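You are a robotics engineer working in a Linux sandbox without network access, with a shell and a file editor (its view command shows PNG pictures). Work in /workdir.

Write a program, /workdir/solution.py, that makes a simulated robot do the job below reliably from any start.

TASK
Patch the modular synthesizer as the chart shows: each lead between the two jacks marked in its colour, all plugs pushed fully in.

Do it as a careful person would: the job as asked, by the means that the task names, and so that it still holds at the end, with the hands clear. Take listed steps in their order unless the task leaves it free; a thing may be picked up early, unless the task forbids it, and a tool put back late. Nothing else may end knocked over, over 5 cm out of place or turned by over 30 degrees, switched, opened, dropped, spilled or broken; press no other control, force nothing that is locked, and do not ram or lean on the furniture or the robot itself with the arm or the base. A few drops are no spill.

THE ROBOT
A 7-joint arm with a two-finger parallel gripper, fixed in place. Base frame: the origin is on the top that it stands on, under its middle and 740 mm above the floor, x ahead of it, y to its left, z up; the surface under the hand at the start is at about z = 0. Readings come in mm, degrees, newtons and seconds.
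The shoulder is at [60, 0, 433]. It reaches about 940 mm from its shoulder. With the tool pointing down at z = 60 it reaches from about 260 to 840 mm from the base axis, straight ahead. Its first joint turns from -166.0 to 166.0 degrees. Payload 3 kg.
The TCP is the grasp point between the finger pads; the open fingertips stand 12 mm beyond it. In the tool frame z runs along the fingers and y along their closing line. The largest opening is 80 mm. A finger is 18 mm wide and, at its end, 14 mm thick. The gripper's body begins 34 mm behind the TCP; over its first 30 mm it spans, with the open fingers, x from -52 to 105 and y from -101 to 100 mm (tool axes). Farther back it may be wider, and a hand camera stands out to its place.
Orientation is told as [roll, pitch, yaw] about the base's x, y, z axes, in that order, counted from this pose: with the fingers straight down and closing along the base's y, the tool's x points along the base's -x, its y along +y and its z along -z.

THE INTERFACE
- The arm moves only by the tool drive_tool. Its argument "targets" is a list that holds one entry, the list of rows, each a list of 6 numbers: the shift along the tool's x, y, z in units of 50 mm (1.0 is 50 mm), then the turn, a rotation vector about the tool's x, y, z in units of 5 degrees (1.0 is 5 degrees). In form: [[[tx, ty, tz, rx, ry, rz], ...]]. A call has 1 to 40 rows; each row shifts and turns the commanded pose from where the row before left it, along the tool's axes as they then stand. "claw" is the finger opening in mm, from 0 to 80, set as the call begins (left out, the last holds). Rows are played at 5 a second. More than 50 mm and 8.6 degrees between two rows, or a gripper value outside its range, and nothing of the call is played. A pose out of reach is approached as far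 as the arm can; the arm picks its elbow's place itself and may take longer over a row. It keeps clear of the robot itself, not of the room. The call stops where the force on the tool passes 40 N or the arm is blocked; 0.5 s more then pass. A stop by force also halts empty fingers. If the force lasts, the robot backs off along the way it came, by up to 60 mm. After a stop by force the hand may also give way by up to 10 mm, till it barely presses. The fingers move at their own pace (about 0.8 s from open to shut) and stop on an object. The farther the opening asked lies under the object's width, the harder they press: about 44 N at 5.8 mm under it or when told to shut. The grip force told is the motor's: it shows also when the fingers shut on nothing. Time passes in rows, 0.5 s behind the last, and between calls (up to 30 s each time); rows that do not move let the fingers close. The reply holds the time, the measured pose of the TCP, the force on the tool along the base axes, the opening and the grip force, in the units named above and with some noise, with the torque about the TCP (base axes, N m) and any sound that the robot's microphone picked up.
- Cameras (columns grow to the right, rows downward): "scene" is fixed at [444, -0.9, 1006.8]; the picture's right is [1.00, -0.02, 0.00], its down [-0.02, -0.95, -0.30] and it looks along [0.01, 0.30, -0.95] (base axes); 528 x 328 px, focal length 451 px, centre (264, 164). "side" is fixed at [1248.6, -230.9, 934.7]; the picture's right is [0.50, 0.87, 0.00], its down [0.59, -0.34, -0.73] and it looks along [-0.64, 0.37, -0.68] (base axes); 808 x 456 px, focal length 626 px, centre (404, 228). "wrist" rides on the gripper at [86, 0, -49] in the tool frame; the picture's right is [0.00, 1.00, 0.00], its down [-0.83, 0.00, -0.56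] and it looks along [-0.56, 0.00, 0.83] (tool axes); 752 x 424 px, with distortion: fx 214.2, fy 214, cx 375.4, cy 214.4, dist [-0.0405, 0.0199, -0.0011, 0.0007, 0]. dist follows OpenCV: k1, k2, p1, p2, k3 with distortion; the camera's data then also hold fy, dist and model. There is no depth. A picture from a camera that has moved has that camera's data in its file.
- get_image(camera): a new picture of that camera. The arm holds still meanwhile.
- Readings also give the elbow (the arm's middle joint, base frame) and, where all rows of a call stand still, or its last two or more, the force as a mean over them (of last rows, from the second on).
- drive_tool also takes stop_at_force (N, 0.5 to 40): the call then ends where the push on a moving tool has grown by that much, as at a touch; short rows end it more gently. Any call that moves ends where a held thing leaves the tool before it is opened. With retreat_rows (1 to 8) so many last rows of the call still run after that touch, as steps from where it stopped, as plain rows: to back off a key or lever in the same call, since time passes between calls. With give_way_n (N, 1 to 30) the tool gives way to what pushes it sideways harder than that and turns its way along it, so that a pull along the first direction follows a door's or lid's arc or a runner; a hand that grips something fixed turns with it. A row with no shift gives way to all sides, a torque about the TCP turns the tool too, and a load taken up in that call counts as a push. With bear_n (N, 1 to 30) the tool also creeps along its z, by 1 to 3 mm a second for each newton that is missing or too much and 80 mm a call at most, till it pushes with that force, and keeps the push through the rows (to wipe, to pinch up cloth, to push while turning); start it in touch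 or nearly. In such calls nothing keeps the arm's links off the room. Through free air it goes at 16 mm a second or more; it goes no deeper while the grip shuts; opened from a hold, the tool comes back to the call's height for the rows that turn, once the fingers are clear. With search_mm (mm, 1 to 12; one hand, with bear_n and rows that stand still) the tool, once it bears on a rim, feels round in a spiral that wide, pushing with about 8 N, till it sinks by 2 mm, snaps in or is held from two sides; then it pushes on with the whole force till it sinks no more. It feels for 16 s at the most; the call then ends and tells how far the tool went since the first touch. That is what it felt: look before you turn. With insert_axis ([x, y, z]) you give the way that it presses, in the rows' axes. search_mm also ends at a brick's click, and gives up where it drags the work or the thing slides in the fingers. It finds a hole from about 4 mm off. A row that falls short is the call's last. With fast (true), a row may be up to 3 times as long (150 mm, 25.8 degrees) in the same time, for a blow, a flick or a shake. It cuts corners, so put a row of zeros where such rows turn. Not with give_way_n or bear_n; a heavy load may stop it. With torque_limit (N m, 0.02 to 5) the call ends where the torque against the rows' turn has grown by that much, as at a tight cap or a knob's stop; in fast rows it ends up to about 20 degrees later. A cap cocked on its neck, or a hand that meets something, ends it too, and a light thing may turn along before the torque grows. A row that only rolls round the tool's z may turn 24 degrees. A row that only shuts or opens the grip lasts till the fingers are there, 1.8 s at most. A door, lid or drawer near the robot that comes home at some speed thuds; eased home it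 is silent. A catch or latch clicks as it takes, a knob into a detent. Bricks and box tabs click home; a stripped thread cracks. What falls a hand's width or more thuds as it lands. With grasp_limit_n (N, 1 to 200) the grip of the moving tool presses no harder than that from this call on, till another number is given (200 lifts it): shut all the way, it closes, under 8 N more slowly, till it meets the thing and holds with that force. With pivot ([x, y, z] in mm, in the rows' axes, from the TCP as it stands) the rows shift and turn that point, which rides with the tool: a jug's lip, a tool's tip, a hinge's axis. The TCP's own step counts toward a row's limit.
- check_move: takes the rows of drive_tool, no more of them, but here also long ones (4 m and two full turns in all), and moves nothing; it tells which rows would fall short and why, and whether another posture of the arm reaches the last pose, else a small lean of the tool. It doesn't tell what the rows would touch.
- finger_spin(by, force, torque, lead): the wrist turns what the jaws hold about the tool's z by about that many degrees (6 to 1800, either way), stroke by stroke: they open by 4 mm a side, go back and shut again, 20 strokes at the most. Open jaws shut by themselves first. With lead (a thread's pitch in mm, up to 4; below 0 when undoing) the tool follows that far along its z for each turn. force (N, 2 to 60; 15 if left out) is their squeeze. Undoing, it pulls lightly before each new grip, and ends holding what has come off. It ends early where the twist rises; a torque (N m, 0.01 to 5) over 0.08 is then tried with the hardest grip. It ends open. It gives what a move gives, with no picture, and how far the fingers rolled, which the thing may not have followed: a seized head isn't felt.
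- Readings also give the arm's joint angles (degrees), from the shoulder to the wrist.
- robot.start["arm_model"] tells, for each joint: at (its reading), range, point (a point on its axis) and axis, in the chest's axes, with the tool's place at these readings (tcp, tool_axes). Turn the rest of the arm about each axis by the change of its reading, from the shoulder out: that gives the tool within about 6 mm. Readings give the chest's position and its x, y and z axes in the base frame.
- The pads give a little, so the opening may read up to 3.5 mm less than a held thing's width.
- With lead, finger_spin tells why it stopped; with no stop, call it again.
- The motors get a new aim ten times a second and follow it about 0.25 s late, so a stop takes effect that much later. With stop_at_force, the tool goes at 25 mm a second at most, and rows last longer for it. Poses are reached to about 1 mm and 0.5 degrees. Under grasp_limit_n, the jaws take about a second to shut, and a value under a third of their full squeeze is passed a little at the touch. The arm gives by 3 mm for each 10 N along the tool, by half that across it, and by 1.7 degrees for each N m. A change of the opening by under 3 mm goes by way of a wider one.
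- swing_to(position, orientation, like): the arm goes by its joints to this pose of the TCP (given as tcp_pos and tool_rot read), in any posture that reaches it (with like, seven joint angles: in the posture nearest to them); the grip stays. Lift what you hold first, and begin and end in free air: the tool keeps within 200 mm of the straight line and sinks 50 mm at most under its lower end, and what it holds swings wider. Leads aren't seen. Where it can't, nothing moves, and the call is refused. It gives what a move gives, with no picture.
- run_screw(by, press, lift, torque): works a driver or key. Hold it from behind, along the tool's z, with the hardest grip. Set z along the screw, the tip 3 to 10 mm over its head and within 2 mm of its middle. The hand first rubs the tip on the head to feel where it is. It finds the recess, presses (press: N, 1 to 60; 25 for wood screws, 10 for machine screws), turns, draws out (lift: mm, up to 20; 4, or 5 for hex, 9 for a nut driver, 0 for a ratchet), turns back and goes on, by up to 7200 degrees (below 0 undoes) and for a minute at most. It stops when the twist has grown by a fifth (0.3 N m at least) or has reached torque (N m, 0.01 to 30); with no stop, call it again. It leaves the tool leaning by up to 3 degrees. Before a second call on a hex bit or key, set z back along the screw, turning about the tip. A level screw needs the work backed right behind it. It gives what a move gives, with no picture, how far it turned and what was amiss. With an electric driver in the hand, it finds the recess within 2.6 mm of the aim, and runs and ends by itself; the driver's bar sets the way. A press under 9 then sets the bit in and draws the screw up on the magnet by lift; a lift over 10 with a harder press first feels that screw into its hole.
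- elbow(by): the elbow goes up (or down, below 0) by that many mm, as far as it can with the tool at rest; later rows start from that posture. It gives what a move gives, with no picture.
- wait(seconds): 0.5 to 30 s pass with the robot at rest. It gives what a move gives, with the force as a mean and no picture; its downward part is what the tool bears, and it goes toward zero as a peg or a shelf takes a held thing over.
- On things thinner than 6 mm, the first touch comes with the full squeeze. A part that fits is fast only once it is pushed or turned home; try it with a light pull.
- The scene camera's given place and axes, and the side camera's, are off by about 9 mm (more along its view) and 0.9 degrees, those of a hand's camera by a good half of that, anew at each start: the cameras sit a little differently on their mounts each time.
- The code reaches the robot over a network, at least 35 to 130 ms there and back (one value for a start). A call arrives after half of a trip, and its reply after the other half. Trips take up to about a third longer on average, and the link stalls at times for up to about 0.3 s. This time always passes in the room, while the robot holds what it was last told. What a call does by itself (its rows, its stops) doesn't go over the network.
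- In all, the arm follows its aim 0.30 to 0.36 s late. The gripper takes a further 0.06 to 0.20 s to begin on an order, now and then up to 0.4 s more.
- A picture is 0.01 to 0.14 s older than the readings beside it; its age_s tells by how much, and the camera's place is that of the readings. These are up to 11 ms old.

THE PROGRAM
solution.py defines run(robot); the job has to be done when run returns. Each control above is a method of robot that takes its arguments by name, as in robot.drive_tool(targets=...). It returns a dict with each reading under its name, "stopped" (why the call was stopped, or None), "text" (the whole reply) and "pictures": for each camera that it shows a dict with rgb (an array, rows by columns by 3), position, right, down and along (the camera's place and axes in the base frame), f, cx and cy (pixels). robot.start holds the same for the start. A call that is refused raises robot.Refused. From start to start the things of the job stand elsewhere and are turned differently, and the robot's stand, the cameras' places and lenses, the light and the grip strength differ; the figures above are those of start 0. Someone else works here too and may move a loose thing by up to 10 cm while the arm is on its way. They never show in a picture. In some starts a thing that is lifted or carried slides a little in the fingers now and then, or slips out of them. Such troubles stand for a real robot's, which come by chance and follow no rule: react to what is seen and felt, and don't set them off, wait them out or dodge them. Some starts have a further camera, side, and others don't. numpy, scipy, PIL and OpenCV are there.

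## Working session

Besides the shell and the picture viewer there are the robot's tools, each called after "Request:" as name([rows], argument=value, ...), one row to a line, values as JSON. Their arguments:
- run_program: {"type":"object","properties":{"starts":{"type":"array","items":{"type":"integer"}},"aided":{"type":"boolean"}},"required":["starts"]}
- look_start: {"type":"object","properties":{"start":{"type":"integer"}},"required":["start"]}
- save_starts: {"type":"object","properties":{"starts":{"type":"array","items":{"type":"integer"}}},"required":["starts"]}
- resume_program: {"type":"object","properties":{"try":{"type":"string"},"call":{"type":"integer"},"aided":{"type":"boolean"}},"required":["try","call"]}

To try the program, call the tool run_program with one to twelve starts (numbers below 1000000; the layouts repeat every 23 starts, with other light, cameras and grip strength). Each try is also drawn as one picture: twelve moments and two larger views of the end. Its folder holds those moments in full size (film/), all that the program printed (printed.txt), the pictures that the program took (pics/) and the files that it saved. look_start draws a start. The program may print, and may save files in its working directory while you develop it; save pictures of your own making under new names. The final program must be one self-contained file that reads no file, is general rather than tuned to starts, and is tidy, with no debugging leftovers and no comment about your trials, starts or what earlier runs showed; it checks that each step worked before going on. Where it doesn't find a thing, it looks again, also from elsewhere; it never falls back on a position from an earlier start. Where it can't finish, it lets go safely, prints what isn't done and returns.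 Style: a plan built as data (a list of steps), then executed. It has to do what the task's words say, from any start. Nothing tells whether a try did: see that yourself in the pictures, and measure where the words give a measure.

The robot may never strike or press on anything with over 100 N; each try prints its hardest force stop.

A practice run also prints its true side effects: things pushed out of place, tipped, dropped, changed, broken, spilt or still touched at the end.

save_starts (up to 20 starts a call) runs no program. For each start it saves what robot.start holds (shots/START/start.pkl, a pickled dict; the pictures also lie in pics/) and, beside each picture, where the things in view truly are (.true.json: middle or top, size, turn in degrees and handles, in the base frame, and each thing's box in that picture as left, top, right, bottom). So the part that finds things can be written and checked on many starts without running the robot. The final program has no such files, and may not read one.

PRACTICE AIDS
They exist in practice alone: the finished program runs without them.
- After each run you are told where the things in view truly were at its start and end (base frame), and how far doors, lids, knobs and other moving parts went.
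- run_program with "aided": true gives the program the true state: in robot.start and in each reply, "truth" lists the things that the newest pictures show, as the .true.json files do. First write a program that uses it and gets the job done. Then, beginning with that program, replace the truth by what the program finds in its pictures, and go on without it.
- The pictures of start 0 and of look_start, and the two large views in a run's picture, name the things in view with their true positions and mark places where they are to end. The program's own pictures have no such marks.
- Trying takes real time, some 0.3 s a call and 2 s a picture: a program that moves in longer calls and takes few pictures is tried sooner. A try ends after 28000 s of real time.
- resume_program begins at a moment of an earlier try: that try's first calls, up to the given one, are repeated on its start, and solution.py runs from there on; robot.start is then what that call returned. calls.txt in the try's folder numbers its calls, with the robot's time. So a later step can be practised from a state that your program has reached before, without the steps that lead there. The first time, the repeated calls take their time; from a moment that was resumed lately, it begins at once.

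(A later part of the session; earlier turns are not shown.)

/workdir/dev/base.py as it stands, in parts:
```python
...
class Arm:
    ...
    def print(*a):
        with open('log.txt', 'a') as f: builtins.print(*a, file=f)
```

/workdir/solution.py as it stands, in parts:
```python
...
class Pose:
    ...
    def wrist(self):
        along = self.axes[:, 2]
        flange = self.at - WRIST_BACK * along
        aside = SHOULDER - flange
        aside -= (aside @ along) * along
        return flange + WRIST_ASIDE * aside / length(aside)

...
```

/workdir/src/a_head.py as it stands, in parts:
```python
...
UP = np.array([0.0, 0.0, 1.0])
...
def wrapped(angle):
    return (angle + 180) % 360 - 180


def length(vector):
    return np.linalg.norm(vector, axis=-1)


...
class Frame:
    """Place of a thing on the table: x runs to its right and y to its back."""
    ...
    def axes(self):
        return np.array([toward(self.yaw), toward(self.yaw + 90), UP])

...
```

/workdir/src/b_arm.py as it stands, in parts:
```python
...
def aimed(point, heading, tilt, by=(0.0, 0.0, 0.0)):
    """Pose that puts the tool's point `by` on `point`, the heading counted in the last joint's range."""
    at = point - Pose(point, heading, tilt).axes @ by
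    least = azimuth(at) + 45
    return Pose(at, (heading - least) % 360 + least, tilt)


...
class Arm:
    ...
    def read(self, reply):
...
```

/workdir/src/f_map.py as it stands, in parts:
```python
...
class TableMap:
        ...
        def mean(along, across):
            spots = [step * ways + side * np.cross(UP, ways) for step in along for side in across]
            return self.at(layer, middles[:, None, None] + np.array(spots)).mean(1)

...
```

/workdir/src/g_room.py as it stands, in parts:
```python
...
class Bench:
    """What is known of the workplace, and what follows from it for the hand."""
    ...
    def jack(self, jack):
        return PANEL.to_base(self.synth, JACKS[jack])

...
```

```bash
cd /workdir; cat src/f_map.py src/g_room.py src/dbg.py dev/load.py dev/mont.py
```

```text
# ---------------------------------------------------------------- the table and what is on it

def surface(box, spacing=6):
    """Points on the top and the sides of a box."""
    ticks = [np.linspace(low, high, int((high - low) / spacing) + 2) for low, high in np.reshape(box, (3, 2))]
    points = np.stack(np.meshgrid(*ticks), -1).reshape(-1, 3)
    return points[np.isin(points[:, 0], box[:2]) | np.isin(points[:, 1], box[2:4]) | (points[:, 2] == box[5])]


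CASE = [surface((-141, 141, -69.5, 69.5, 0, PANEL_Z)),
        surface((-154, -141, -74, 74, 0, PANEL_Z)), surface((141, 154, -74, 74, 0, PANEL_Z))]
KNOBS = surface((-131, 131, 37, 53, PANEL_Z, 68))
STAND = surface((-195, 145, -120, 220, 70, 100), 8)         # the plate that the robot is bolted to
POST = surface((-180, -110, 135, 205, 100, 700), 20)
STANDING_PLUG = np.vstack([surface((-4, 4, -4, 4, 0, 25), 8), surface((-2, 2, -2, 2, 25, 35), 8)])
BOARD = np.array([[x, -98 + 0.577 * z, z] for x in np.linspace(-210, 210, 36) for z in np.linspace(0, 265, 26)])


class TableMap:
    """The table from above, a cell to the millimetre, with the share of each cell that each lead covers."""
    LOW, HIGH = np.array([-560, -440]), np.array([600, 320])

    def __init__(self, frame):
        self.frame = frame
        columns, rows = np.meshgrid(*(np.arange(size) for size in self.HIGH - self.LOW))
        self.points = self.point_of(np.dstack([rows, columns]))
        self.cover = np.zeros(rows.shape + (len(COLOURS),), np.float32)
        self.inland = np.zeros(rows.shape)
        self.clutter = np.zeros((0, 3))

    def point_of(self, cells):
        return self.frame.to_base(np.insert(cells[..., ::-1] + self.LOW, 2, 0, axis=-1))

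    def at(self, layer, points):
        cells = self.frame.from_base(points)[..., 1::-1] - self.LOW[::-1]
        return ndimage.map_coordinates(layer, np.moveaxis(np.atleast_2d(cells), -1, 0), order=1)

    def add_leads(self, pictures, synth, solids):
        """Draws the leads anew wherever the pictures show the table or the top of the synthesizer."""
        on_synth = (abs(synth.from_base(self.points)[..., :2]) < (152, 68)).all(2)
        points = self.points + np.where(on_synth, PANEL_Z + 3.5, 3.5)[..., None] * UP
        total, weights = np.zeros_like(self.cover), np.zeros(on_synth.shape, np.float32)
        for picture in pictures:
            beside_solids = cv2.erode(picture.outside(solids), np.ones((3, 3)))
            values, shows = picture.sample(np.dstack([picture.cover, beside_solids]), points)
            sight = picture.eye - points
            weight = (200 * sight[..., 2] / length(sight) ** 2) ** 6 * shows * (on_synth | (values[..., -1] > 0.9))
            total += weight[..., None] * values[..., :-1]
            weights += weight
        seen = weights > 3e-4
        self.cover[seen] = total[seen] / weights[seen, None]

    def add_clutter(self, pictures, solids):
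        """Finds how far the table goes, and the room that other things on it take up."""
        voxels = self.points[::8, ::8, None] + np.arange(4, 170, 12)[:, None] * UP
        views, solid, plain = np.zeros((3,) + voxels.shape[:3])
        for picture in pictures:
            thick = cv2.morphologyEx(picture.saturation, cv2.MORPH_OPEN, np.ones((11, 11)))
            beside_solids = cv2.erode(picture.outside(solids), np.ones((9, 9)))
            values, shows = picture.sample(np.dstack([thick, beside_solids]), voxels)
            shows &= values[..., 1] > 0.9
            views += shows
            solid += shows & (values[..., 0] > 0.18)
            plain += shows & (values[..., 0] < 0.11)
        grey = plain[..., 0] > 0.8 * np.maximum(views[..., 0], 2)
        labels, count = ndimage.label(ndimage.binary_opening(grey, iterations=3))
        if not count:
            raise Trouble("the table is not to be seen")
        table = ndimage.binary_fill_holes(labels == 1 + np.bincount(labels.ravel())[1:].argmax())
        self.inland = 8 * np.kron(ndimage.distance_transform_edt(np.pad(table, 1))[1:-1, 1:-1], np.ones((8, 8)))
        behind_edge = table.astype(np.uint8)
        behind_edge[len(table) // 2:] = 1
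        cv2.fillConvexPoly(behind_edge, cv2.convexHull(cv2.findNonZero(behind_edge)), 1)
        taken = np.cumprod((views > 0) & (solid == views), 2) * cv2.erode(behind_edge, np.ones((7, 7)))[..., None] > 0
        self.clutter = voxels[taken & ndimage.binary_opening(taken[..., 1], np.ones((3, 3)))[..., None]] + 8 * UP

    def lead(self, colour):
        """Points that a lead covers."""
        labels, _ = ndimage.label(self.cover[..., colour] > 0.3, np.ones((3, 3)))
        return self.point_of(np.argwhere((labels > 0) & (np.bincount(labels.ravel())[labels] > 40)))

    def plugs(self, colour):
        """Rough places of the plugs of one colour, the likeliest first."""
        layer = self.cover[..., colour]
        thick = np.argwhere(cv2.GaussianBlur(layer, None, 3)[::2, ::2] > 0.6) * 2
        if not len(thick):
            return []
        middles = self.point_of(thick[::len(thick) // 1000 + 1])
        ways = np.array([toward(heading) for heading in range(0, 360, 8)])

        def mean(along, across):
            spots = [step * ways + side * np.cross(UP, ways) for step in along for side in across]
            return self.at(layer, middles[:, None, None] + np.array(spots)).mean(1)

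        scores = (mean((-9, -4, 1, 6, 10), (-3.2, 0, 3.2)) - 0.7 * mean((15, 18, 22), (-3, 0, 3))
                  - 0.7 * mean((-9, 0, 9), (-7.5, 7.5)) + 0.3 * mean((-16, -20, -24), (0,))
                  - 0.3 * mean((-20, -24), (-5, 5)))
        plugs = []
        while scores.max() > 0.7 and len(plugs) < 5:
            middle, way = np.unravel_index(scores.argmax(), scores.shape)
            plugs.append(Plug(middles[middle] + ways[way] * BODY_LENGTH / 2, ways[way]))
            apart = middles - middles[middle]
            scores[(abs(apart @ ways[way]) < 25) & (length(np.cross(apart, ways[way])) < 8)] = 0
        return plugs

    def cord(self, colour, spacing=12):
        """Places where one cord runs alone and fairly straight, each with its heading."""
        points = self.lead(colour)
        places = []
        for point in points[np.unique(points // spacing, axis=0, return_index=True)[1]]:
            point = points[length(points - point) < 8].mean(0)
            spread, axes = np.linalg.eigh(np.cov(points[length(points - point) < 13, :2].T, bias=True))
            if spread[0] < 3.2 and spread[1] > 42:
                places.append((point, heading_of(axes[:, 1])))
        return places

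    def overlap(self, upper, lower):
        """How much of the one lead lies across a break in the other."""
        points = self.lead(upper)
        ways = np.array([toward(heading) for heading in range(0, 180, 10)])
        around = points[:, None, None] + np.multiply.outer([-12, -8, 8, 12], ways)
        return int((self.at(self.cover[..., lower], around).min(1).max(1, initial=0) > 0.4).sum())

    def along_lead(self, colour, start):
        """Points of a lead, and how far along the cord each is from `start`."""
        points = np.vstack([level(start), np.unique(np.rint(self.lead(colour) / 3), axis=0) * 3])
        tree = cKDTree(points)
        return points, dijkstra(tree.sparse_distance_matrix(tree, 17), indices=0)


def lack(amount, wanted):
    return np.maximum(wanted - amount, 0)


class Bench:
    """What is known of the workplace, and what follows from it for the hand."""

    def __init__(self, synth):
        self.synth, self.chart = synth, None
        self.table = TableMap(synth)
        self.plugged = {}           # jack: colour
        self.update()

    def update(self):
        self.solids = [self.synth.to_base(part) for part in CASE] + [STAND]
        if self.chart:
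            self.solids.append(self.chart.to_base(BOARD))
        plugs = [self.jack(jack) + STANDING_PLUG for jack in self.plugged]
        self.cloud = np.vstack(self.solids + plugs + [self.synth.to_base(KNOBS), POST, self.table.clutter])
        self.footprints = cKDTree(self.cloud[:, :2])

    def jack(self, jack):
        return PANEL.to_base(self.synth, JACKS[jack])

    @property
    def front(self):
        return self.synth.yaw - 90

    def off_case(self, points):
        """Distance of points from the case, seen from above."""
        return length(np.maximum(abs(self.synth.from_base(points)[..., :2]) - (154, 71), 0))

    def floor(self, point):
        return PANEL_Z if self.off_case(point) == 0 else 0.0

    def shows(self, picture, points):
        """Whether the picture shows all these points on the table or on the panel."""
        solids = self.solids[len(CASE):] if points[0, 2] > PANEL_Z else self.solids
        return np.all(picture.sample(picture.outside(solids), points))

    def clearance(self, pose, opening):
        """Least distance of the hand from anything but the table and the loose leads."""
        points = (self.cloud - pose.at) @ pose.axes
        wrist = length(self.cloud - pose.wrist).min() - WRIST_RADIUS
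        points = points[(abs(points - (30, 0, -140)) < (110, 130, 180)).all(1)]
        boxes = hand_boxes(opening)[:, None]
        gaps = np.maximum(boxes[..., ::2] - points, points - boxes[..., 1::2])
        return (length(np.maximum(gaps, 0)) + np.minimum(gaps.max(2), 0)).min(initial=min(wrist, 28))

    def is_clear(self, poses, opening, margin):
        return all(self.clearance(pose, opening) > margin for pose in poses)

    def raised_clear(self, pose, opening, margin):
        """This pose, lifted until the hand has room."""
        while self.clearance(pose, opening) < margin and pose.at[2] < 500:
            pose = pose.shifted(5 * UP)
        return pose

    def caught_under_case(self, colour, start):
        """Where the cord that leads from `start` first goes under the case; None if it doesn't."""
        points, distances = self.table.along_lead(colour, start)
        gaps = self.off_case(points)
        touching = (gaps > 0) & (gaps < 7)
        if not touching.any():
            return None
        return points[touching][np.minimum(distances, 1000 + length(points - start))[touching].argmin()]

    def other_leads(self, colour):
        loose = [other for other in range(len(COLOURS)) if other != colour]
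        return cKDTree(np.vstack([self.table.lead(other)[::5] for other in loose] + [SHOULDER]))

    def under_fingers(self, pose, opening, point, heading):
        """Area of the leads that the open fingers would come down on, but for the piece they are to take."""
        x, y = np.meshgrid(np.arange(-11, 13), np.arange(-opening / 2 - 15, opening / 2 + 15.5))
        spots = level(pose.at) + np.outer(x, toward(pose.heading)) + np.outer(y, toward(pose.heading + 90))
        spots = spots[abs((spots - point) @ toward(heading + 90)) > 8.5]
        return sum((self.table.at(self.table.cover[..., colour], spots) > 0.5).sum() for colour in range(len(COLOURS)))

    def awkwardness(self, spots, colour):
        """How badly these places on the table suit for picking a plug up from them; 0 is best."""
        radius = length((spots - SHOULDER)[..., :2])
        return (lack(self.footprints.query(spots[..., :2])[0], 150) + lack(self.other_leads(colour).query(spots)[0], 60)
                + 2 * lack(self.table.at(self.table.inland, spots), 80) + lack(radius, 340) + lack(660, radius)
                + lack(-self.synth.from_base(spots)[..., 1], 150))


import builtins, pickle, time
def note(*a):
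    with open('log.txt', 'a') as f: builtins.print(*a, file=f)
np.set_printoptions(precision=1, suppress=True, linewidth=200)
KEPT=[]; TRUTH=[]; NF=[0]
def keep(s, reply):
    TRUTH[:] = reply.get('truth') or []
def clock(s): return 't=%.0f' % s.arm.clock
def film(s):
    if TRUTH and 'side' in s.robot.start['pictures']: s.robot.get_image(camera='side')
def compare(s, colour, plug, tag):
    T=[t for t in TRUTH if t['name']==COLOURS[colour]+' plug']
    if not T: return
    t=min(T,key=lambda t:length(t['centre']-plug.behind(10)))
    note('    [%s] est-true'%tag, plug.behind(10)-t['centre'], 'tilt est %.1f true'%(90+plug.pitch), t['tilt'])
def draw(s, plugs):
    M=s.bench.table; RGB=np.array([[0,220,255],[255,90,40],[30,30,255],[60,200,0]])
    im=np.ascontiguousarray(np.where(M.inland[::2,::2,None]>0,120,60)*(1-M.cover[::2,::2].sum(2,keepdims=True).clip(0,1))+M.cover[::2,::2]@RGB)
    px=lambda p: tuple(((M.frame.from_base(p)[:2]-M.LOW)/2).astype(int))
    for p in s.bench.cloud[::7]: cv2.circle(im,px(p),0,(0,0,0),-1)
    for q in plugs: cv2.line(im,px(q.shoulder),px(q.behind(-20)),(255,255,255),2)
    NF[0]+=1; cv2.imwrite('map%02d.png'%NF[0],im[::-1].clip(0,255).astype(np.uint8))
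def finish(s):
    film(s); pickle.dump(dict(mount=s.mount,synth=(s.bench.synth.x,s.bench.synth.y,s.bench.synth.yaw)),open('state.pkl','wb')); note('END',clock(s),'cpu %.0f'%time.process_time())
import glob, json, sys
for _f in sorted(glob.glob('/workdir/src/[a-z]_*.py'))+['/workdir/src/dbg.py']: exec(compile(open(_f).read(),_f,'exec'))
def note(*a): pass
def data(s):
    L=pickle.load(open(f'/workdir/data/{s}.pkl','rb')); T={}
    for l in L:
        for t in l['truth']: T[(t['name'],tuple(np.round(np.array(t['centre'])/4)))]=t
    return [Picture(l['pic'],l['w'],np.zeros(9)) for l in L], list(T.values())
def named(T,n): return [t for t in T if n in t['name']]
def save(name,im): cv2.imwrite('/workdir/v/'+name+'.png',np.clip(im,0,255).astype(np.uint8)[...,::-1] if im.ndim==3 else np.clip(im,0,255).astype(np.uint8))
def tile(ims,c):
    ims=list(ims)
    while len(ims)%c: ims.append(ims[0]*0)
    return np.vstack([np.hstack(ims[i:i+c]) for i in range(0,len(ims),c)])
import sys, cv2, numpy as np
# usage: mont.py out cols scale files[:x0,y0,x1,y1]...
out, cols, sc = sys.argv[1], int(sys.argv[2]), float(sys.argv[3])
ims=[]
for f in sys.argv[4:]:
    crop=None
    if ':' in f: f,c=f.split(':'); crop=[int(v) for v in c.split(',')]
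    im=cv2.imread(f)
    if crop: im=im[crop[1]:crop[3],crop[0]:crop[2]]
    im=cv2.resize(im,None,fx=sc,fy=sc,interpolation=cv2.INTER_CUBIC if sc>1 else cv2.INTER_AREA)
    cv2.putText(im,f.split('/')[-1][:-4],(3,14),0,0.5,(0,255,255),1)
    ims.append(im)
h=max(i.shape[0] for i in ims); w=max(i.shape[1] for i in ims)
ims=[np.pad(i,((0,h-i.shape[0]),(0,w-i.shape[1]),(0,0))) for i in ims]
while len(ims)%cols: ims.append(ims[0]*0)
cv2.imwrite(out,np.vstack([np.hstack(ims[i:i+cols]) for i in range(0,len(ims),cols)]))
```

```bash
cd /workdir; ls runs/016_start0 runs/016_start0/film | head -80; ls runs/016_start0/pics | wc -l; head -c 5000 runs/016_start0/log.txt
```

```text
runs/016_start0:
calls.txt
film
film.png
log.txt
map01.png
map02.png
map03.png
map04.png
map05.png
map06.png
map07.png
map08.png
map09.png
map10.png
map11.png
map12.png
map13.png
map14.png
map15.png
map16.png
map17.png
map18.png
map19.png
map20.png
map21.png
map22.png
map23.png
map24.png
map25.png
map26.png
map27.png
map28.png
map29.png
map30.png
map31.png
map32.png
pics
printed.txt
solution.py
state.pkl

runs/016_start0/film:
00_0s.png
01_52s.png
02_90s.png
03_149s.png
04_234s.png
05_334s.png
06_525s.png
07_687s.png
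08_855s.png
09_1059s.png
10_1242s.png
11_1456s.png
364
sweep 25 Frame(x=np.float64(434.1839834640553), y=np.float64(347.0470975994335), yaw=np.float64(-2.523369863831837)) 65.0
chart Frame(x=np.float64(378.0660365614581), y=np.float64(586.6410162397297), yaw=np.float64(-0.643860630050797)) 52.0
calibrate Frame(x=np.float64(440.55318908939364), y=np.float64(350.34247821465294), yaw=np.float64(-2.842475964944388)) [ 4.6  3.2  0.9 -0.4 -0.6  0.5 -0.3  0.1  0.2] 58.25
marks Frame(x=np.float64(376.3907120611615), y=np.float64(598.3990196020238), yaw=np.float64(-1.3455225327124465)) [0.9100000262260437, 0.7799999713897705, 0.9700000286102295, 0.9599999785423279, 0.9100000262260437, 0.8399999737739563, 0.9200000166893005, 0.8799999952316284, 0.0, 0.0, 0.0, 0.0]
  synth moved 1.2 agree 130
  synth moved 1.9 agree 65
yellow jacks [0, 2] [([-91.0, -289.0, 5.0], -2, 0), ([-131.0, -288.0, 5.0], -1, 0)] t=46
  leaning [True, True] reach [244.6 253.9]
    [close] est-true [ 0.1 -1.1  0.2] tilt est 92.6 true 90
  taken at [0.6 0.3 0.2] z 15.3 width 7.9
  in hand: match 0.95 tip moved [-1.3  0.7]
    [held] est-true [-0.2  0.4 -0. ] tilt est 33.2 true 33
  synth moved 1.6 agree 50
  side 0 clear 4.5
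  TROUBLE the arm fell short of a pose [-37.8, 68.0, 48.4, 163.1, -6.4, -32.7, -93.6] t=69
  synth moved 1.4 agree 66
yellow jacks [0, 2] [([-81.0, -289.0, 5.0], -22, 0), ([-80.0, -97.0, 4.0], 160, -1)] t=81
  leaning [True, True] reach [ 66.6 244.7]
  grasp plug [350.4 242.3   4.5] skew 0 tilt 35 flip 0
  taken at [-0.1 -0.  -0.1] z 15.2 width 7.9
  move plug to [ -48.7 -229.2    0. ] cost 39
  synth moved 0.7 agree 77
yellow jacks [0, 2] [([-39.0, -226.0, 5.0], 138, 0), ([-148.0, -308.0, 5.0], -70, -1)] t=118
  leaning [True, False] reach [198.  278.8]
  grasp plug [380.2 115.4   5. ] skew 0 tilt 0 flip 0
  taken at [0.2 0.2 0.1] z 12.4 width 8.1
  move plug to [ -48.7 -229.2    0. ] cost 39
  synth moved 0.9 agree 55
yellow jacks [0, 2] [([-36.0, -229.0, 6.0], 108, -1), ([-161.0, -310.0, 5.0], -74, -1)] t=157
  leaning [True, False] reach [202.3 285. ]
  grasp plug [379.1 118.7   5.9] skew 0 tilt 0 flip 0
  taken at [ 0.4 -0.8  0.1] z 12.4 width 8.6
  move plug to [ -48.7 -229.2    0. ] cost 39
  synth moved 1.0 agree 50
yellow jacks [0, 2] [([-36.0, -225.0, 6.0], 86, -1), ([-171.0, -311.0, 5.0], -64, -1)] t=189
  leaning [True, True] reach [199.1 290.7]
    [close] est-true [-1.  -0.2  0.2] tilt est 91.3 true 90
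  taken at [ 0.3  0.5 -0.3] z 15.1 width 7.7
  in hand: match 0.82 tip moved [-2.6 -2.5]
    [held] est-true [-0.6  0.2  1.6] tilt est 32.4 true 31
  synth moved 1.7 agree 48
  side 0 clear 3.7
  TROUBLE the arm fell short of a pose [-36.4, 67.3, 49.1, 162.6, -3.8, -32.8, -93.4] t=213
  synth moved 1.9 agree 43
yellow jacks [0, 2] [([-53.0, -172.0, 6.0], 97, -2), ([-107.0, -32.0, 58.0], 129, 1)] t=224
  grasp plug [365.6 178.8   6.1] skew 0 tilt 35 flip 0
  track [[-55.0, -219.0], [105.0, -216.0], [5.0, -341.0]] cost 22
  taken at [-0.2 -0.1  0.2] z 15.5 width 8.7
  pull at [-32.9 -91.9   0. ] from z 102.27731908883808 364.17207398606945 35.00036901898045
  synth moved 0.3 agree 79
yellow jacks [0, 2] [([24.0, -329.0, 4.0], 158, -11), ([68.0, -202.0, 5.0], 126, 0)] t=290
  leaning [True, True] reach [246.  292.9]
    [close] est-true [-0.3  0.3  0. ] tilt est 82.5 true 83
  taken at [ 0.1  0.7 -0.1] z 17.9 width 8.0
  in hand: match 0.77 tip moved [0.3 1.1]
    [held] est-true [-0.6  0.3 -0.4] tilt est 31.1 true 32
  synth moved 2.2 agree 42
  side 12 clear 6.3
  in hand: match 0.87 tip moved [-0.2 -0.6]
    [held] est-true [-0.3 -0.4 -0.4] tilt est 0.8 true 2
  peck 0.0 0.0 [ 0.3  0.6 -0.4] depth 8.1
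  push rock 0 depth 15.0 snap [3.4 1.  0.3]
  SEATED? gap 0.3 match 0.90
    [in] est-true [-0.9 -0.7  0. ] tilt est 0.0 true 0
  synth moved 2.7 agree 110
yellow jacks [2] [([19.0, -154.0, 7.0], 123, 3)] t=342
  grasp plug [440.6 188.3   6. ] skew 0 tilt 35 flip 0
  taken at [-0.3 -0.   0. ] z 15.3 width 8.7
  move plug to [ -49.3 -230.2    0. ] cost 37
  synth moved 1.0 agree 86
blue jacks [1, 4] [([330.0, -243.0, 5.0], -11, 1), ([291.0, -236.0, 4.0], -10, -2)] t=376
  leaning [True, False] reach [462.2 332.8]
  grasp plug [724.1 115.6   4.9] skew 0 tilt 0 flip 0
  track [[38.0, -235.0], [168.0, -353.0], [262.0, -205.0]] cost 28
  taken at [-0.9 -0.7  0.1] z 12.4 width 8.2
  synth moved 0.6 agree 115
blue jacks [1, 4] [([42.0, -296.0, 6.0], -115, -4), ([259.0, -193.0, 6.0], -170, -10)] t=423
  leaning [True, True] reach [376.1 251.2]
    [close] est-true [-0.2  0.2  0.2] tilt est 81.8 true 82
  taken at [-0.1  0.4 -0. ] z 18.2 width 8.5
  in hand: match 0.81 tip moved [0.2 1.4]
    [held] est-true [-0.2 -0.5 -0.1] tilt est 31.2 true 32
  synth moved 1.1 agree 52
  side 0 clear 7.0
  in hand: match 0.72 tip moved [-0.1 -0.1]
    [held] est-true [-0.  -0.3 -0.3] tilt est 1.5 true 1
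  peck 0.0 0.0 [-0.4 -0.3 -0. ] depth 8.5
  push rock 0 depth 15.1 snap [1.2 1.2 1.8]
  SEATED? gap 0.4 match 0.91
    [in] est-true [-0.3 -0.6  0. ] tilt est 0.0 true 1
  synth moved 1.3 agree 
```

View /workdir/runs/016_start0/film.png

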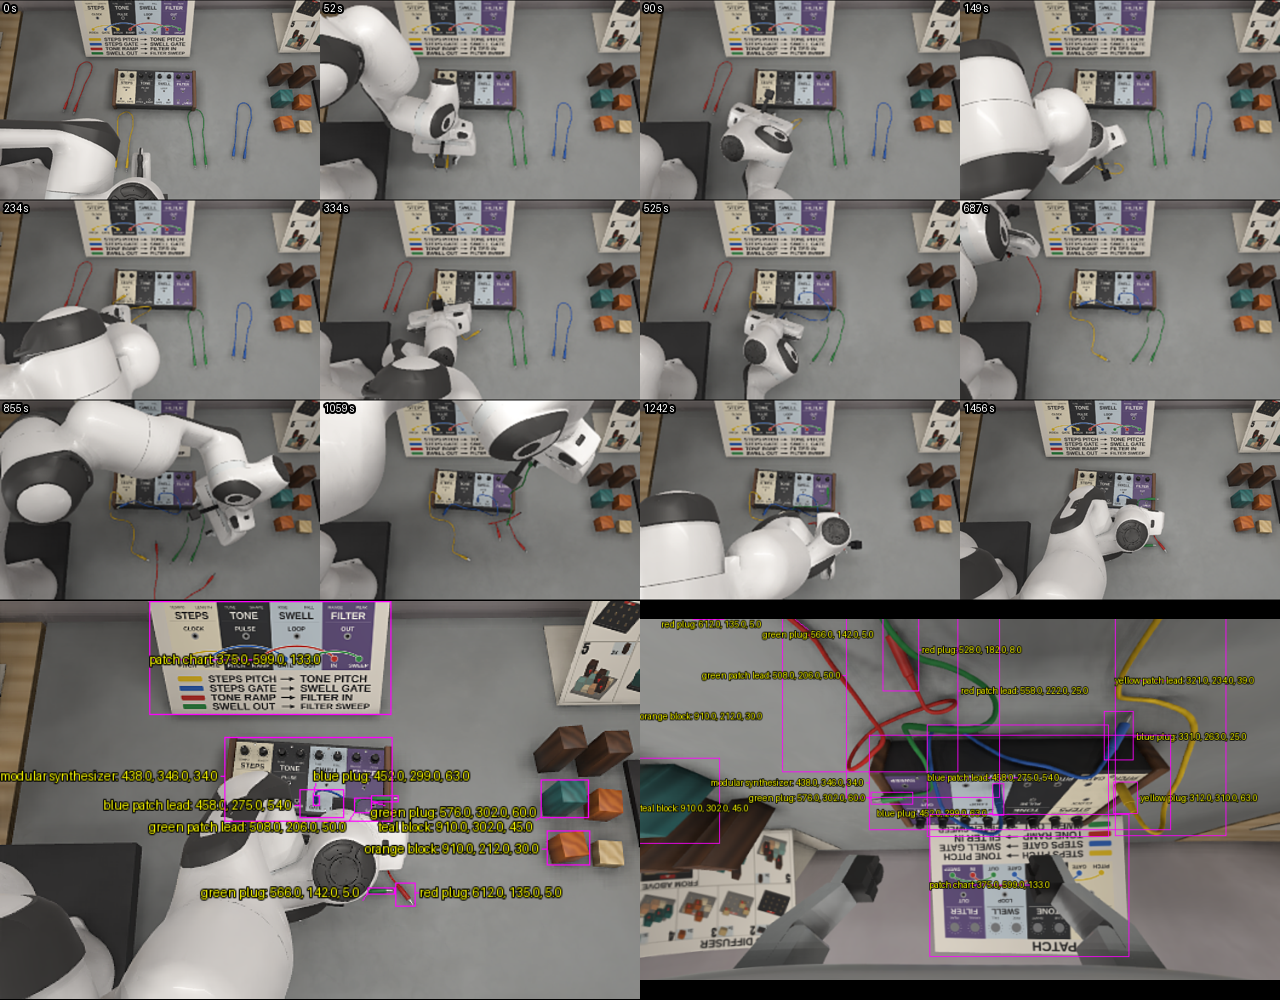

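```bash
cd /workdir; tail -c +5000 runs/016_start0/log.txt | grep -v 'synth moved' | cut -c1-150 | head -120; sed -n 1,60p runs/016_start0/calls.txt | cut -c1-160
```

```text
 95
blue jacks [1] [([62.0, -309.0, 3.0], -16, -6)] t=475
    [close] est-true [ 0.2 -0.2 -0.2] tilt est 83.0 true 83
  taken at [-0.4 -0.5 -0.2] z 17.4 width 8.0
  in hand: match 0.86 tip moved [-1.  0.]
    [held] est-true [-0.7  0.1  0.4] tilt est 30.5 true 30
  side 0 clear 5.5
  in hand: match 0.64 tip moved [0.7 0.4]
    [held] est-true [-0.7  0.1 -0. ] tilt est 0.3 true 0
  TROUBLE the plug has shifted in the fingers [-21.9, 56.8, 34.8, 154.8, -33.5, -32.3, -59.2] t=499
blue jacks [1] [([-64.0, -122.0, 6.0], -36, 4)] t=511
  grasp plug [380.8 242.4   4.6] skew 20 tilt 35 flip 180
  taken at [ 0.4  0.4 -0.2] z 15.1 width 8.5
  move plug to [  25.4 -214.2    0. ] cost 47
blue jacks [1] [([28.0, -234.0, 7.0], 30, 6)] t=554
    [close] est-true [-0.1  0.1  0.7] tilt est 99.5 true 96
  taken at [ 0.6  0.  -0.3] z 15.0 width 8.2
  in hand: match 0.84 tip moved [0.3 0.3]
    [held] est-true [-0.8 -0.4  0.6] tilt est 39.1 true 36
  side 0 clear 4.2
  in hand: match 0.65 tip moved [-0.8  0.5]
    [held] est-true [-0.5 -0.3  0.7] tilt est 0.8 true 3
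  TROUBLE the plug has shifted in the fingers [-30.8, 67.2, 35.0, 152.4, -43.6, -31.9, -62.6] t=579
  full survey
blue jacks [1] [([-122.0, -72.0, 62.0], -66, 7)] t=606
  TROUBLE the loose plug cannot be taken [11.8, 13.6, 9.2, 127.6, -2.0, 63.7, 2.0] t=606
  full survey
blue jacks [1] [([-122.0, -72.0, 62.0], -66, 7)] t=630
  TROUBLE the loose plug cannot be taken [9.1, 13.9, 11.7, 127.0, -2.9, 64.4, 2.1] t=630
  full survey
blue jacks [1] [([-122.0, -72.0, 62.0], -65, 9)] t=655
  TROUBLE the loose plug cannot be taken [7.6, 14.4, 13.4, 126.4, -3.4, 64.6, 2.7] t=655
red jacks [3, 6] [([-302.0, -86.0, 5.0], -12, 0), ([-341.0, -78.0, 5.0], -13, -1)] t=667
  leaning [True, True] reach [287.5 430.1]
  grasp plug [100.  302.6   5.1] skew 0 tilt 0 flip 180
  track [[238.0, -224.0], [120.0, -355.0], [12.0, -216.0]] cost 28
  taken at [0.4 0.3 0. ] z 12.3 width 8.6
red jacks [3, 6] [([221.0, -299.0, 5.0], 114, -1), ([5.0, -202.0, 5.0], -179, -1)] t=720
  leaning [True, False] reach [347.7 176.5]
  grasp plug [633.7  36.1   5.1] skew 0 tilt 0 flip 180
  taken at [-0.6 -0.   0.1] z 12.4 width 8.2
  move plug to [  25.7 -215.3    0. ] cost 40
red jacks [3, 6] [([53.0, -180.0, 10.0], 90, 6), ([-23.0, -185.0, 10.0], -149, 5)] t=750
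  leaning [True, True] reach [151.  177.8]
    [close] est-true [-2.1  4.1  0.8] tilt est 90.8 true 90
  taken at [-0.   0.1 -1.1] z 15.0 width 8.0
  in hand: match 0.89 tip moved [-3.8  1. ]
    [held] est-true [-1.  -1.2 -0.2] tilt est 31.3 true 31
  side 0 clear 1.7
  in hand: match 0.55 tip moved [-0.3 -0.7]
    [held] est-true [ 0.1 -0.7  0.2] tilt est 0.3 true 0
  TROUBLE the plug has shifted in the fingers [-109.1, -37.6, 142.7, 140.4, 119.4, 59.2, -156.0] t=778
red jacks [3, 6] [([-2.0, -179.0, 4.0], -21, -3), ([-40.0, -31.0, 58.0], -49, 2)] t=789
  leaning [False, False] reach [133.8 128. ]
  grasp plug [436.3 184.9   4.6] skew 0 tilt 0 flip 0
  track [[238.0, -224.0], [120.0, -355.0], [12.0, -216.0]] cost 28
  taken at [ 0.6 -1.1  0.2] z 12.5 width 8.3
  pull at [114.4 -91.2   0. ] from z 142.0220053372012 246.7 -0.09999999999999999
red jacks [3, 6] [([11.0, -201.0, 3.0], -176, -6), ([214.0, -310.0, 5.0], 139, -14)] t=855
  leaning [True, False] reach [351.  173.5]
  grasp plug [630.5  20.7   8.5] skew 0 tilt 0 flip 180
  taken at [-0.2  0.7  0. ] z 12.3 width 8.6
  move plug to [  25.5 -215.2    0. ] cost 41
red jacks [3, 6] [([1.0, -150.0, 6.0], 159, 0), ([39.0, -229.0, 7.0], 50, 2)] t=886
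  leaning [False, True] reach [191.2 135. ]
  grasp plug [429.1 187.7   5.5] skew 0 tilt 0 flip 180
  taken at [0.3 0.5 0.1] z 12.4 width 8.1
  move plug to [  25.5 -215.2    0. ] cost 41
red jacks [3, 6] [([26.0, -230.0, 7.0], -16, 1), ([24.0, -214.0, 7.0], -13, 0)] t=919
  leaning [False, False] reach [189.  179.1]
  grasp cord [433.3 246.    0. ] skew -20 tilt 35 flip 0
  track [[25.0, -313.0], [188.0, -379.0], [225.0, -207.0]] cost 30
  taken at [ 0.4 -0.2  0.1] z 15.4 width 1.5
  pull at [-26.9 -90.3   0. ] from z 62.780021175219034 105.02943307568088 35.0006560372706
red jacks [3, 6] [([134.0, -378.0, 6.0], -81, 0), ([278.0, -338.0, 4.0], 42, -3)] t=982
  leaning [True, True] reach [415.2 335.7]
  grasp plug [571.9 -32.1   6.1] skew 0 tilt 0 flip 0
  taken at [-0.5 -0.5  0.2] z 12.5 width 8.2
  move plug to [  25.5 -215.2    0. ] cost 44
  full survey
green jacks [5, 7] [([73.0, -259.0, 6.0], -35, -2), ([139.0, -260.0, 6.0], -22, -2)] t=1024
  grasp plug [510.5 100.7   6.8] skew 0 tilt 0 flip 0
  track [[50.0, -292.0], [212.0, -359.0], [250.0, -188.0]] cost 20
  taken at [-0.5  1.2  0.2] z 12.5 width 8.3
  pull at [130.8 -91.7   0. ] from z 174.66256038430217 232.00000000000003 -0.29999999999999993
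green jacks [5, 7] [([236.0, -143.0, 6.0], -136, -1), ([69.0, -269.0, 6.0], -121, -1)] t=1086
  leaning [True, True] reach [207.4 229.8]
    [close] est-true [-0.6 -0.2  0.7] tilt est 86.6 true 90
  taken at [-0.4  0.1 -1.5] z 15.3 width 8.4
  in hand: match 0.73 tip moved [0.5 0.6]
    [held] est-true [-0.4 -0.5 -0.2] tilt est 30.5 true 34
  side 0 clear 6.0
  in hand: match 0.67 tip moved [-0.1  0. ]
    [held] est-true [-0.3 -0.2 -0.7] tilt est 0.8 true 4
  TROUBLE the plug has shifted in the fingers [-37.0, 64.9, 43.4, 134.9, -53.2, -7.8, -45.0] t=1112
  full survey
green jacks [5, 7] [([268.0, -136.0, 5.0], 158, -1), ([25.0, -55.0, 58.0], -102, -1)] t=1142
  leaning [False, True] reach [233.7  97.7]
  grasp plug [688.  176.3   4.9] skew 0 tilt 0 flip 0
  track [[264.0, -199.0], [245.0, -358.0], [136.0, -241.0]] cost 7
  taken at [-0.4 -0.   0.1] z 12.4 width 7.9
green jacks [5, 7] [([137.0, -223.0, 5.0], 120, -2), ([220.0, -253.0, 5.0], 113, 0)] t=1190
  leaning [True, True] reach [265.8 177.4]
    [close] est-true [0.1 0.6 0.3] tilt est 93.3 true 90
  taken at [-0.7 -0.2  0.1] z 15.2 width 8.6
  in hand: match 0.70 tip moved [0.4 0.9]
    [held] est-true [-0.8 -0.9  0.1] tilt est 33.4 true 30
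  side 0 clear 6.1
  in hand: match 0.35 tip moved [ 1.3 -0.6]
    [held] est-true [ 0.3 -0.2 -1.5] tilt est 1.0 true 3
  TROUBLE the plug has shifted in the fingers [-49.9, 84.9, 55.3, 121.7, -66.9, 12.8, -44.6] t=1220
green jacks [5, 7] [([125.0, 14.0, 55.0], -178, 5), ([133.0, -215.0, 6.0], 94, 2)] t=1234
  leaning [False, True] reach [187.4  60.3]
  grasp plug [537.2 120.8   5.9] skew 0 tilt 0 flip 0
  track [[264.0, -198.0], [246.0, -358.0], [136.0, -242.0]] cost 7
  taken at [-0.1  1.2  0.2] z 12.5 width 8.2
  pull at [-14.8 -89.1   0. ] from z 192.93783973083146 358.4 1.9412594761544604e-19
green jacks [5, 7] [([277.0, -300.0, 7.0], 80, 0), ([138.0, -223.0, 4.0], 135, -15)] t=1307
  leaning [True, True] reach [339.3 177.3]
    [close] est-true [-0.2 -0.3  0.8] tilt est 92.6 true 90
1 1.1 s drive_tool
2 3.2 s drive_tool
3 3.2 s get_image
4 3.6 s check_move
5 7.3 s drive_tool
6 7.3 s get_image
7 7.6 s check_move
8 9.9 s drive_tool
9 9.9 s get_image
10 10.0 s check_move
11 14.3 s drive_tool
12 14.4 s get_image
13 14.5 s check_move
14 18.8 s drive_tool
15 18.8 s get_image
16 18.9 s check_move
17 23.0 s drive_tool
18 23.1 s get_image
19 23.9 s check_move
20 27.4 s drive_tool
21 27.4 s get_image
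22 27.6 s check_move
23 29.9 s drive_tool
24 29.9 s get_image
25 30.0 s check_move
26 33.5 s drive_tool
27 33.5 s get_image
28 33.6 s check_move
29 36.1 s drive_tool
30 36.2 s get_image
31 36.3 s check_move
32 38.8 s drive_tool
33 38.8 s get_image
34 41.3 s elbow
35 41.4 s check_move
36 43.2 s drive_tool
37 43.3 s get_image
38 43.4 s check_move
39 45.5 s drive_tool
40 45.7 s get_image
41 46.3 s check_move
42 46.4 s check_move
43 46.5 s check_move
44 49.5 s drive_tool
45 49.5 s get_image
46 49.6 s check_move
47 51.5 s drive_tool
48 51.7 s get_image
49 51.9 s check_move
50 52.0 s check_move
51 53.7 s drive_tool
52 55.2 s drive_tool
53 56.7 s drive_tool
54 58.4 s drive_tool
55 60.3 s drive_tool
56 61.8 s drive_tool
57 61.9 s check_move
58 65.4 s drive_tool
59 65.4 s get_image
60 65.6 s check_move
```

```bash
cd /workdir; ls runs/016_start0/pics | head -8; python3 - <<'E'
import json,glob
for f in sorted(glob.glob('runs/016_start0/pics/*wrist.json')):
    d=json.load(open(f))
    if d['position'][2]<110: print(f.split('/')[-1], [round(x) for x in d['position']], [round(x,2) for x in d['along']])
E
ls -la --time-style=full-iso runs/016_start0/solution.py runs/016_start0/state.pkl runs/016_start0/map01.png runs/016_start0/pics/00[0-5]*
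```

```text
000_scene.json
000_scene.png
000_side.json
000_side.png
000_wrist.json
000_wrist.png
003_wrist.json
003_wrist.png
1043_wrist.json [547, 178, 75] [0.09, 0.98, -0.17]
262_wrist.json [332, 197, 76] [-0.15, 0.97, -0.17]
269_wrist.json [338, 170, 80] [-0.15, 0.97, -0.16]
357_wrist.json [450, 190, 75] [0.05, 0.99, -0.16]
365_wrist.json [449, 161, 81] [0.05, 0.98, -0.16]
397_wrist.json [345, 196, 76] [0.05, 0.98, -0.17]
453_wrist.json [343, 201, 58] [0.05, 1.0, -0.03]
620_wrist.json [415, 194, 71] [0.05, 0.98, -0.17]
831_wrist.json [476, 184, 77] [0.08, 0.98, -0.18]
912_wrist.json [548, 179, 71] [0.09, 0.99, -0.13]
978_wrist.json [545, 180, 71] [0.09, 0.99, -0.13]
-rw-r--r-- 1 agent agent  33415 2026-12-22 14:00:48.259790957 +0000 runs/016_start0/map01.png
-rw-r--r-- 1 agent agent    194 1970-01-01 00:00:00.000000000 +0000 runs/016_start0/pics/000_scene.json
-rw-r--r-- 1 agent agent 241443 1970-01-01 00:00:00.000000000 +0000 runs/016_start0/pics/000_scene.png
-rw-r--r-- 1 agent agent    196 1970-01-01 00:00:00.000000000 +0000 runs/016_start0/pics/000_side.json
-rw-r--r-- 1 agent agent 570525 1970-01-01 00:00:00.000000000 +0000 runs/016_start0/pics/000_side.png
-rw-r--r-- 1 agent agent    270 1970-01-01 00:00:00.000000000 +0000 runs/016_start0/pics/000_wrist.json
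-rw-r--r-- 1 agent agent 393221 1970-01-01 00:00:00.000000000 +0000 runs/016_start0/pics/000_wrist.png
-rw-r--r-- 1 agent agent    274 1970-01-01 00:00:00.000000000 +0000 runs/016_start0/pics/003_wrist.json
-rw-r--r-- 1 agent agent 401133 1970-01-01 00:00:00.000000000 +0000 runs/016_start0/pics/003_wrist.png
-rw-r--r-- 1 agent agent  65339 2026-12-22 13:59:39.521756861 +0000 runs/016_start0/solution.py
-rw-r--r-- 1 agent agent    310 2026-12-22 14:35:23.377700506 +0000 runs/016_start0/state.pkl
```

```bash
cd /workdir; P=runs/016_start0/pics; C=226,60,526,360; python3 dev/mont.py v/a.png 4 1.1 $P/262_wrist.png:$C $P/269_wrist.png:$C $P/357_wrist.png:$C $P/397_wrist.png:$C $P/453_wrist.png:$C $P/620_wrist.png:$C $P/912_wrist.png:$C $P/978_wrist.png:$C; nproc
```

```text
2
```

View /workdir/v/a.png

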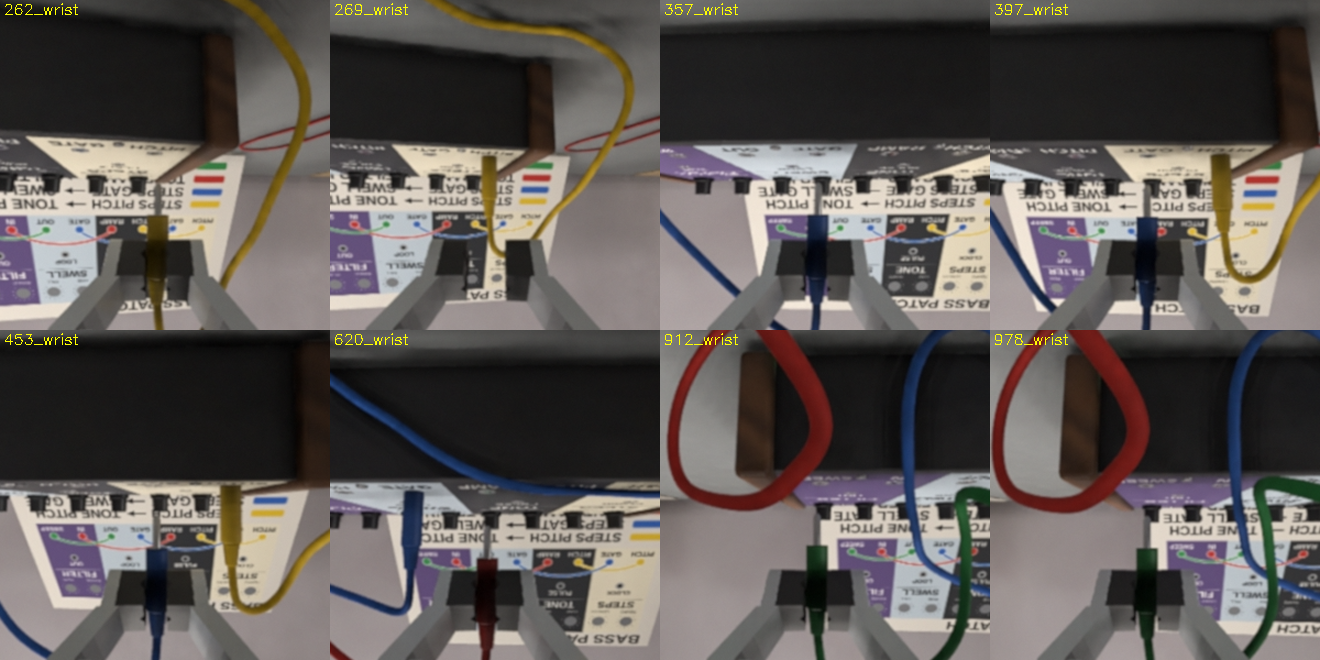

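```bash
cd /workdir; for d in runs/014_start* runs/013_* runs/008_*; do echo $d $(stat -c %y $d/solution.py | cut -c12-19) $(stat -c %y $d/printed.txt | cut -c12-19) $(stat -c %y $d/film.png | cut -c12-19) $(tail -1 $d/calls.txt); done; python3 - <<'E'
import pickle
s=pickle.load(open('/workdir/shots/0/start.pkl','rb'))
print(s['arm_model'])
E
```

```text
runs/014_start0 13:48:20 13:48:21 00:00:00 30 31.1 s check_move
runs/014_start1 13:48:08 13:48:09 00:00:00 31 35.8 s check_move
runs/014_start10 13:47:52 13:47:52 00:00:00 31 37.6 s check_move
runs/014_start11 13:47:52 13:47:52 00:00:00 31 34.6 s check_move
runs/014_start2 13:48:08 13:48:08 00:00:00 32 35.5 s check_move
runs/014_start3 13:48:21 13:48:21 00:00:00 35 38.0 s check_move
runs/014_start4 13:47:52 13:47:52 00:00:00 31 35.6 s check_move
runs/014_start6 13:48:21 13:48:21 00:00:00 31 33.7 s check_move
runs/014_start7 13:48:08 13:48:09 00:00:00 31 33.4 s check_move
runs/014_start8 13:48:08 13:48:08 00:00:00 32 36.1 s check_move
runs/014_start9 13:47:52 13:47:52 00:00:00 31 38.0 s check_move
runs/013_start18 13:47:02 13:47:03 00:00:00 36 35.9 s check_move
runs/013_start5 13:47:02 13:47:03 00:00:00 31 32.8 s check_move
runs/008_start1 13:34:47 13:34:59 00:00:00 13 13.5 s get_image
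runs/008_start19 13:34:46 13:34:58 00:00:00 13 12.5 s get_image
runs/008_start4 13:34:47 13:35:23 00:00:00 32 43.9 s get_image
runs/008_start8 13:34:47 13:34:59 00:00:00 13 15.1 s get_image
{'at': [-4.87, -28.55, -0.38, 159.09, -0.24, 49.47, -5.02], 'range': [[-164.0, 164.0], [-99.0, 99.0], [-164.0, 164.0], [6.0, 174.0], [-164.0, 164.0], [-33.0, 179.0], [-209.0, 119.0]], 'point': [[60.0, 0.0, 0.0], [60.0, 0.0, 0.0], [-90.5, 12.8, 277.6], [-18.3, 6.1, 317.0], [325.8, -24.6, 130.1], [325.8, -24.6, 130.1], [413.4, -32.4, 23.1]], 'axis': [[0.0, 0.0, 1.0], [0.0848, 0.9964, 0.0], [-0.4762, 0.0405, 0.8784], [0.0907, 0.9959, 0.0032], [0.757, -0.0668, -0.65], [0.088, 0.9961, 0.0], [-0.0001, 0.0, -1.0]], 'slides': [False, False, False, False, False, False, False], 'tcp': [413.4, -32.4, -76.9], 'tool_axes': [[-1.0, 0.0004, 0.0001], [0.0004, 1.0, 0.0], [-0.0001, 0.0, -1.0]]}
```

```bash
cd /workdir; sed -n 58,68p runs/016_start0/calls.txt; cat > dev/k1.py <<'E'
exec(open('/workdir/dev/load.py').read())
st=pickle.load(open('/workdir/shots/0/start.pkl','rb')); M=st['arm_model']
AT=np.array(M['at']); RG=np.array(M['range']); PT=np.array(M['point'])+[0,0,433.1]; AX=np.array(M['axis']); TCP=np.array(M['tcp'])+[0,0,433.1]; TA=np.array(M['tool_axes']).T
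def fk(q):
    R=np.eye(3); t=np.zeros(3); P=[];A=[]
    Rs=Rotation.from_rotvec(AX*(q-AT)[:,None],degrees=True).as_matrix()
    for i in range(7):
        P.append(R@PT[i]+t); A.append(R@AX[i])
        t=t+R@(PT[i]-Rs[i]@PT[i]); R=R@Rs[i]
    return R@TCP+t, R@TA, np.array(P), np.array(A)
def jac(q):
    p,R,P,A=fk(q); return np.vstack([np.cross(A,p-P).T*np.pi/180,A.T*3]),p,R
def ik(q,pose,n=30):
    q=q.copy()
    for _ in range(n):
        J,p,R=jac(q); e=np.r_[pose.at-p,3*Rotation.from_matrix(pose.axes@R.T).as_rotvec(degrees=True)]
        if length(e)<0.05: return q
        d=J.T@np.linalg.solve(J@J.T+0.01*np.eye(6),e); q+=d*min(1,15/abs(d).max())
    return None
def manifold(q,pose,step=8,n=200):
    out=[q]; prev=None
    for i in range(n):
        v=np.linalg.svd(jac(q)[0])[2][-1]
        if prev is not None and v@prev<0: v=-v
        prev=v; q=ik(q+step*v,pose)
        if q is None: break
        out.append(q)
        if i>5 and abs(wrapped(q-out[0])).max()<step*0.6: break
    return np.array(out)
def margin(q):
    mid=RG.mean(1); q=mid+wrapped(q-mid)
    return np.minimum(q-RG[:,0],RG[:,1]-q)
if __name__=='__main__':
    b=Bench(Frame(440.6,350.3,-2.8))
    for j in (0,4,7):
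        pose=aimed(b.jack(j)+25*UP,b.front,-46)
        q=ik(np.array([-37.8,68,48.4,163,-6.4,-32.7,-93.6]),pose)
        print('jack',j)
        for q in manifold(q,pose)[::3]:
            if margin(q).min()>-8: print((RG.mean(1)+wrapped(q-RG.mean(1))).round(), 'margin %.0f'%margin(q).min(), 'elbow',fk(q)[2][3].round(),'wrist',fk(q)[2][4].round())
    print(fk(np.array([-37.8,68,48.4,163,-6.4,-32.7,-93.6]))[:2])
E
python3 dev/k1.py
```

```text
58 65.4 s drive_tool
59 65.4 s get_image
60 65.6 s check_move
61 65.7 s check_move
62 68.0 s drive_tool
63 69.3 s drive_tool
64 69.3 s get_image
65 71.2 s drive_tool
66 72.7 s drive_tool
67 74.1 s elbow
68 74.1 s check_move
jack 0
[-28.  73.  46. 156.  -3. -36. -93.] margin -3 elbow [369. -99. 471.] wrist [221. 170. 226.]
[-21.  67.  39. 156. -17. -37. -77.] margin -4 elbow [373. -67. 497.] wrist [222. 152. 208.]
[-13.  62.  32. 154. -29. -40. -61.] margin -7 elbow [374. -26. 519.] wrist [230. 136. 192.]
[ -42.   92.   59.  154.   30.  -41. -135.] margin -8 elbow [ 342. -157.  380.] wrist [248. 208. 266.]
[ -37.   83.   55.  155.   17.  -38. -118.] margin -5 elbow [ 356. -137.  423.] wrist [233. 194. 252.]
[ -31.   76.   49.  156.    3.  -36. -101.] margin -3 elbow [ 366. -113.  457.] wrist [223. 178. 234.]
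jack 4
[-33.  68.  49. 140.  -4. -14. -91.] margin 19 elbow [ 357. -119.  500.] wrist [361. 161. 223.]
[-32.  67.  45. 139. -21. -14. -75.] margin 19 elbow [ 358. -115.  501.] wrist [363. 144. 206.]
[-30.  67.  41. 137. -38. -14. -59.] margin 19 elbow [ 359. -111.  502.] wrist [371. 127. 190.]
[-28.  66.  37. 134. -55. -15. -43.] margin 18 elbow [ 362. -104.  502.] wrist [387. 113. 175.]
[-25.  65.  33. 130. -70. -17. -26.] margin 16 elbow [366. -89. 505.] wrist [407. 102. 165.]
[-15.  61.  25. 126. -79. -24. -12.] margin 9 elbow [371. -48. 521.] wrist [428.  96. 160.]
[ -1.  57.  13. 124. -78. -35.  -4.] margin -2 elbow [369.  14. 537.] wrist [439.  94. 159.]
[ -42.   98.   74.  124.   78.  -35. -185.] margin -2 elbow [ 342. -151.  366.] wrist [460. 215. 285.]
[ -38.   83.   68.  127.   78.  -22. -175.] margin 11 elbow [ 357. -135.  439.] wrist [444. 216. 285.]
[ -36.   76.   64.  131.   66.  -16. -159.] margin 17 elbow [ 360. -123.  474.] wrist [420. 213. 281.]
[ -35.   73.   61.  135.   50.  -14. -142.] margin 19 elbow [ 359. -122.  485.] wrist [397. 206. 272.]
[ -35.   71.   58.  138.   33.  -14. -126.] margin 19 elbow [ 357. -121.  492.] wrist [379. 194. 259.]
[ -34.   70.   54.  139.   16.  -14. -110.] margin 19 elbow [ 357. -121.  496.] wrist [367. 179. 243.]
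[-33.  69.  50. 140.  -1. -14. -94.] margin 19 elbow [ 357. -119.  499.] wrist [361. 163. 226.]
jack 7
[-32.  70.  50. 123.  -4.   1. -91.] margin 29 elbow [ 361. -111.  492.] wrist [466. 155. 222.]
[-34.  73.  49. 122. -22.   2. -76.] margin 26 elbow [ 359. -125.  477.] wrist [468. 139. 206.]
[-37.  76.  50. 120. -41.   5. -62.] margin 23 elbow [ 354. -140.  456.] wrist [475. 124. 192.]
[-41.  82.  52. 118. -59.  10. -49.] margin 17 elbow [ 345. -160.  426.] wrist [485. 113. 180.]
[-47.  91.  57. 115. -75.  19. -41.] margin 8 elbow [ 326. -183.  380.] wrist [494. 106. 174.]
[-54. 104.  63. 115. -88.  31. -38.] margin -5 elbow [ 294. -198.  321.] wrist [497. 104. 172.]
[  95.  103.  -71.  122.  152.  103. -116.] margin -4 elbow [114. 307. 336.] wrist [476. 180. 250.]
[  89.   89.  -67.  120.  139.   96. -126.] margin 10 elbow [143. 315. 408.] wrist [484. 189. 259.]
[  81.   75.  -60.  119.  129.   86. -134.] margin 24 elbow [178. 301. 476.] wrist [492. 195. 265.]
[  72.   63.  -50.  117.  119.   75. -140.] margin 36 elbow [215. 270. 531.] wrist [499. 199. 270.]
[  60.   53.  -38.  116.  111.   64. -144.] margin 46 elbow [249. 229. 570.] wrist [504. 202. 273.]
[  47.   47.  -24.  115.  105.   54. -147.] margin 52 elbow [278. 184. 592.] wrist [508. 203. 275.]
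[  33.   44.   -9.  115.   98.   45. -149.] margin 55 elbow [302. 140. 602.] wrist [511. 204. 276.]
[  18.   44.    7.  115.   92.   36. -150.] margin 55 elbow [322.  95. 603.] wrist [512. 205. 277.]
[   4.   47.   22.  115.   84.   27. -149.] margin 52 elbow [340.  50. 594.] wrist [511. 204. 276.]
[  -9.   52.   35.  116.   74.   18. -146.] margin 47 elbow [354.   3. 576.] wrist [507. 203. 274.]
[ -18.   58.   45.  117.   59.   10. -139.] margin 41 elbow [362. -39. 552.] wrist [498. 198. 269.]
[ -24.   63.   50.  120.   42.    5. -127.] margin 36 elbow [364. -69. 530.] wrist [485. 189. 260.]
[ -28.   66.   51.  122.   23.    2. -112.] margin 33 elbow [364. -89. 514.] wrist [473. 177. 246.]
[-31.  69.  50. 123.   5.   1. -98.] margin 30 elbow [ 362. -104.  499.] wrist [467. 162. 230.]
(array([313.9, 281.6, 112.1]), array([[-0. , -1. ,  0. ],
       [-0.7,  0. ,  0.7],
       [-0.7, -0. , -0.7]]))
```

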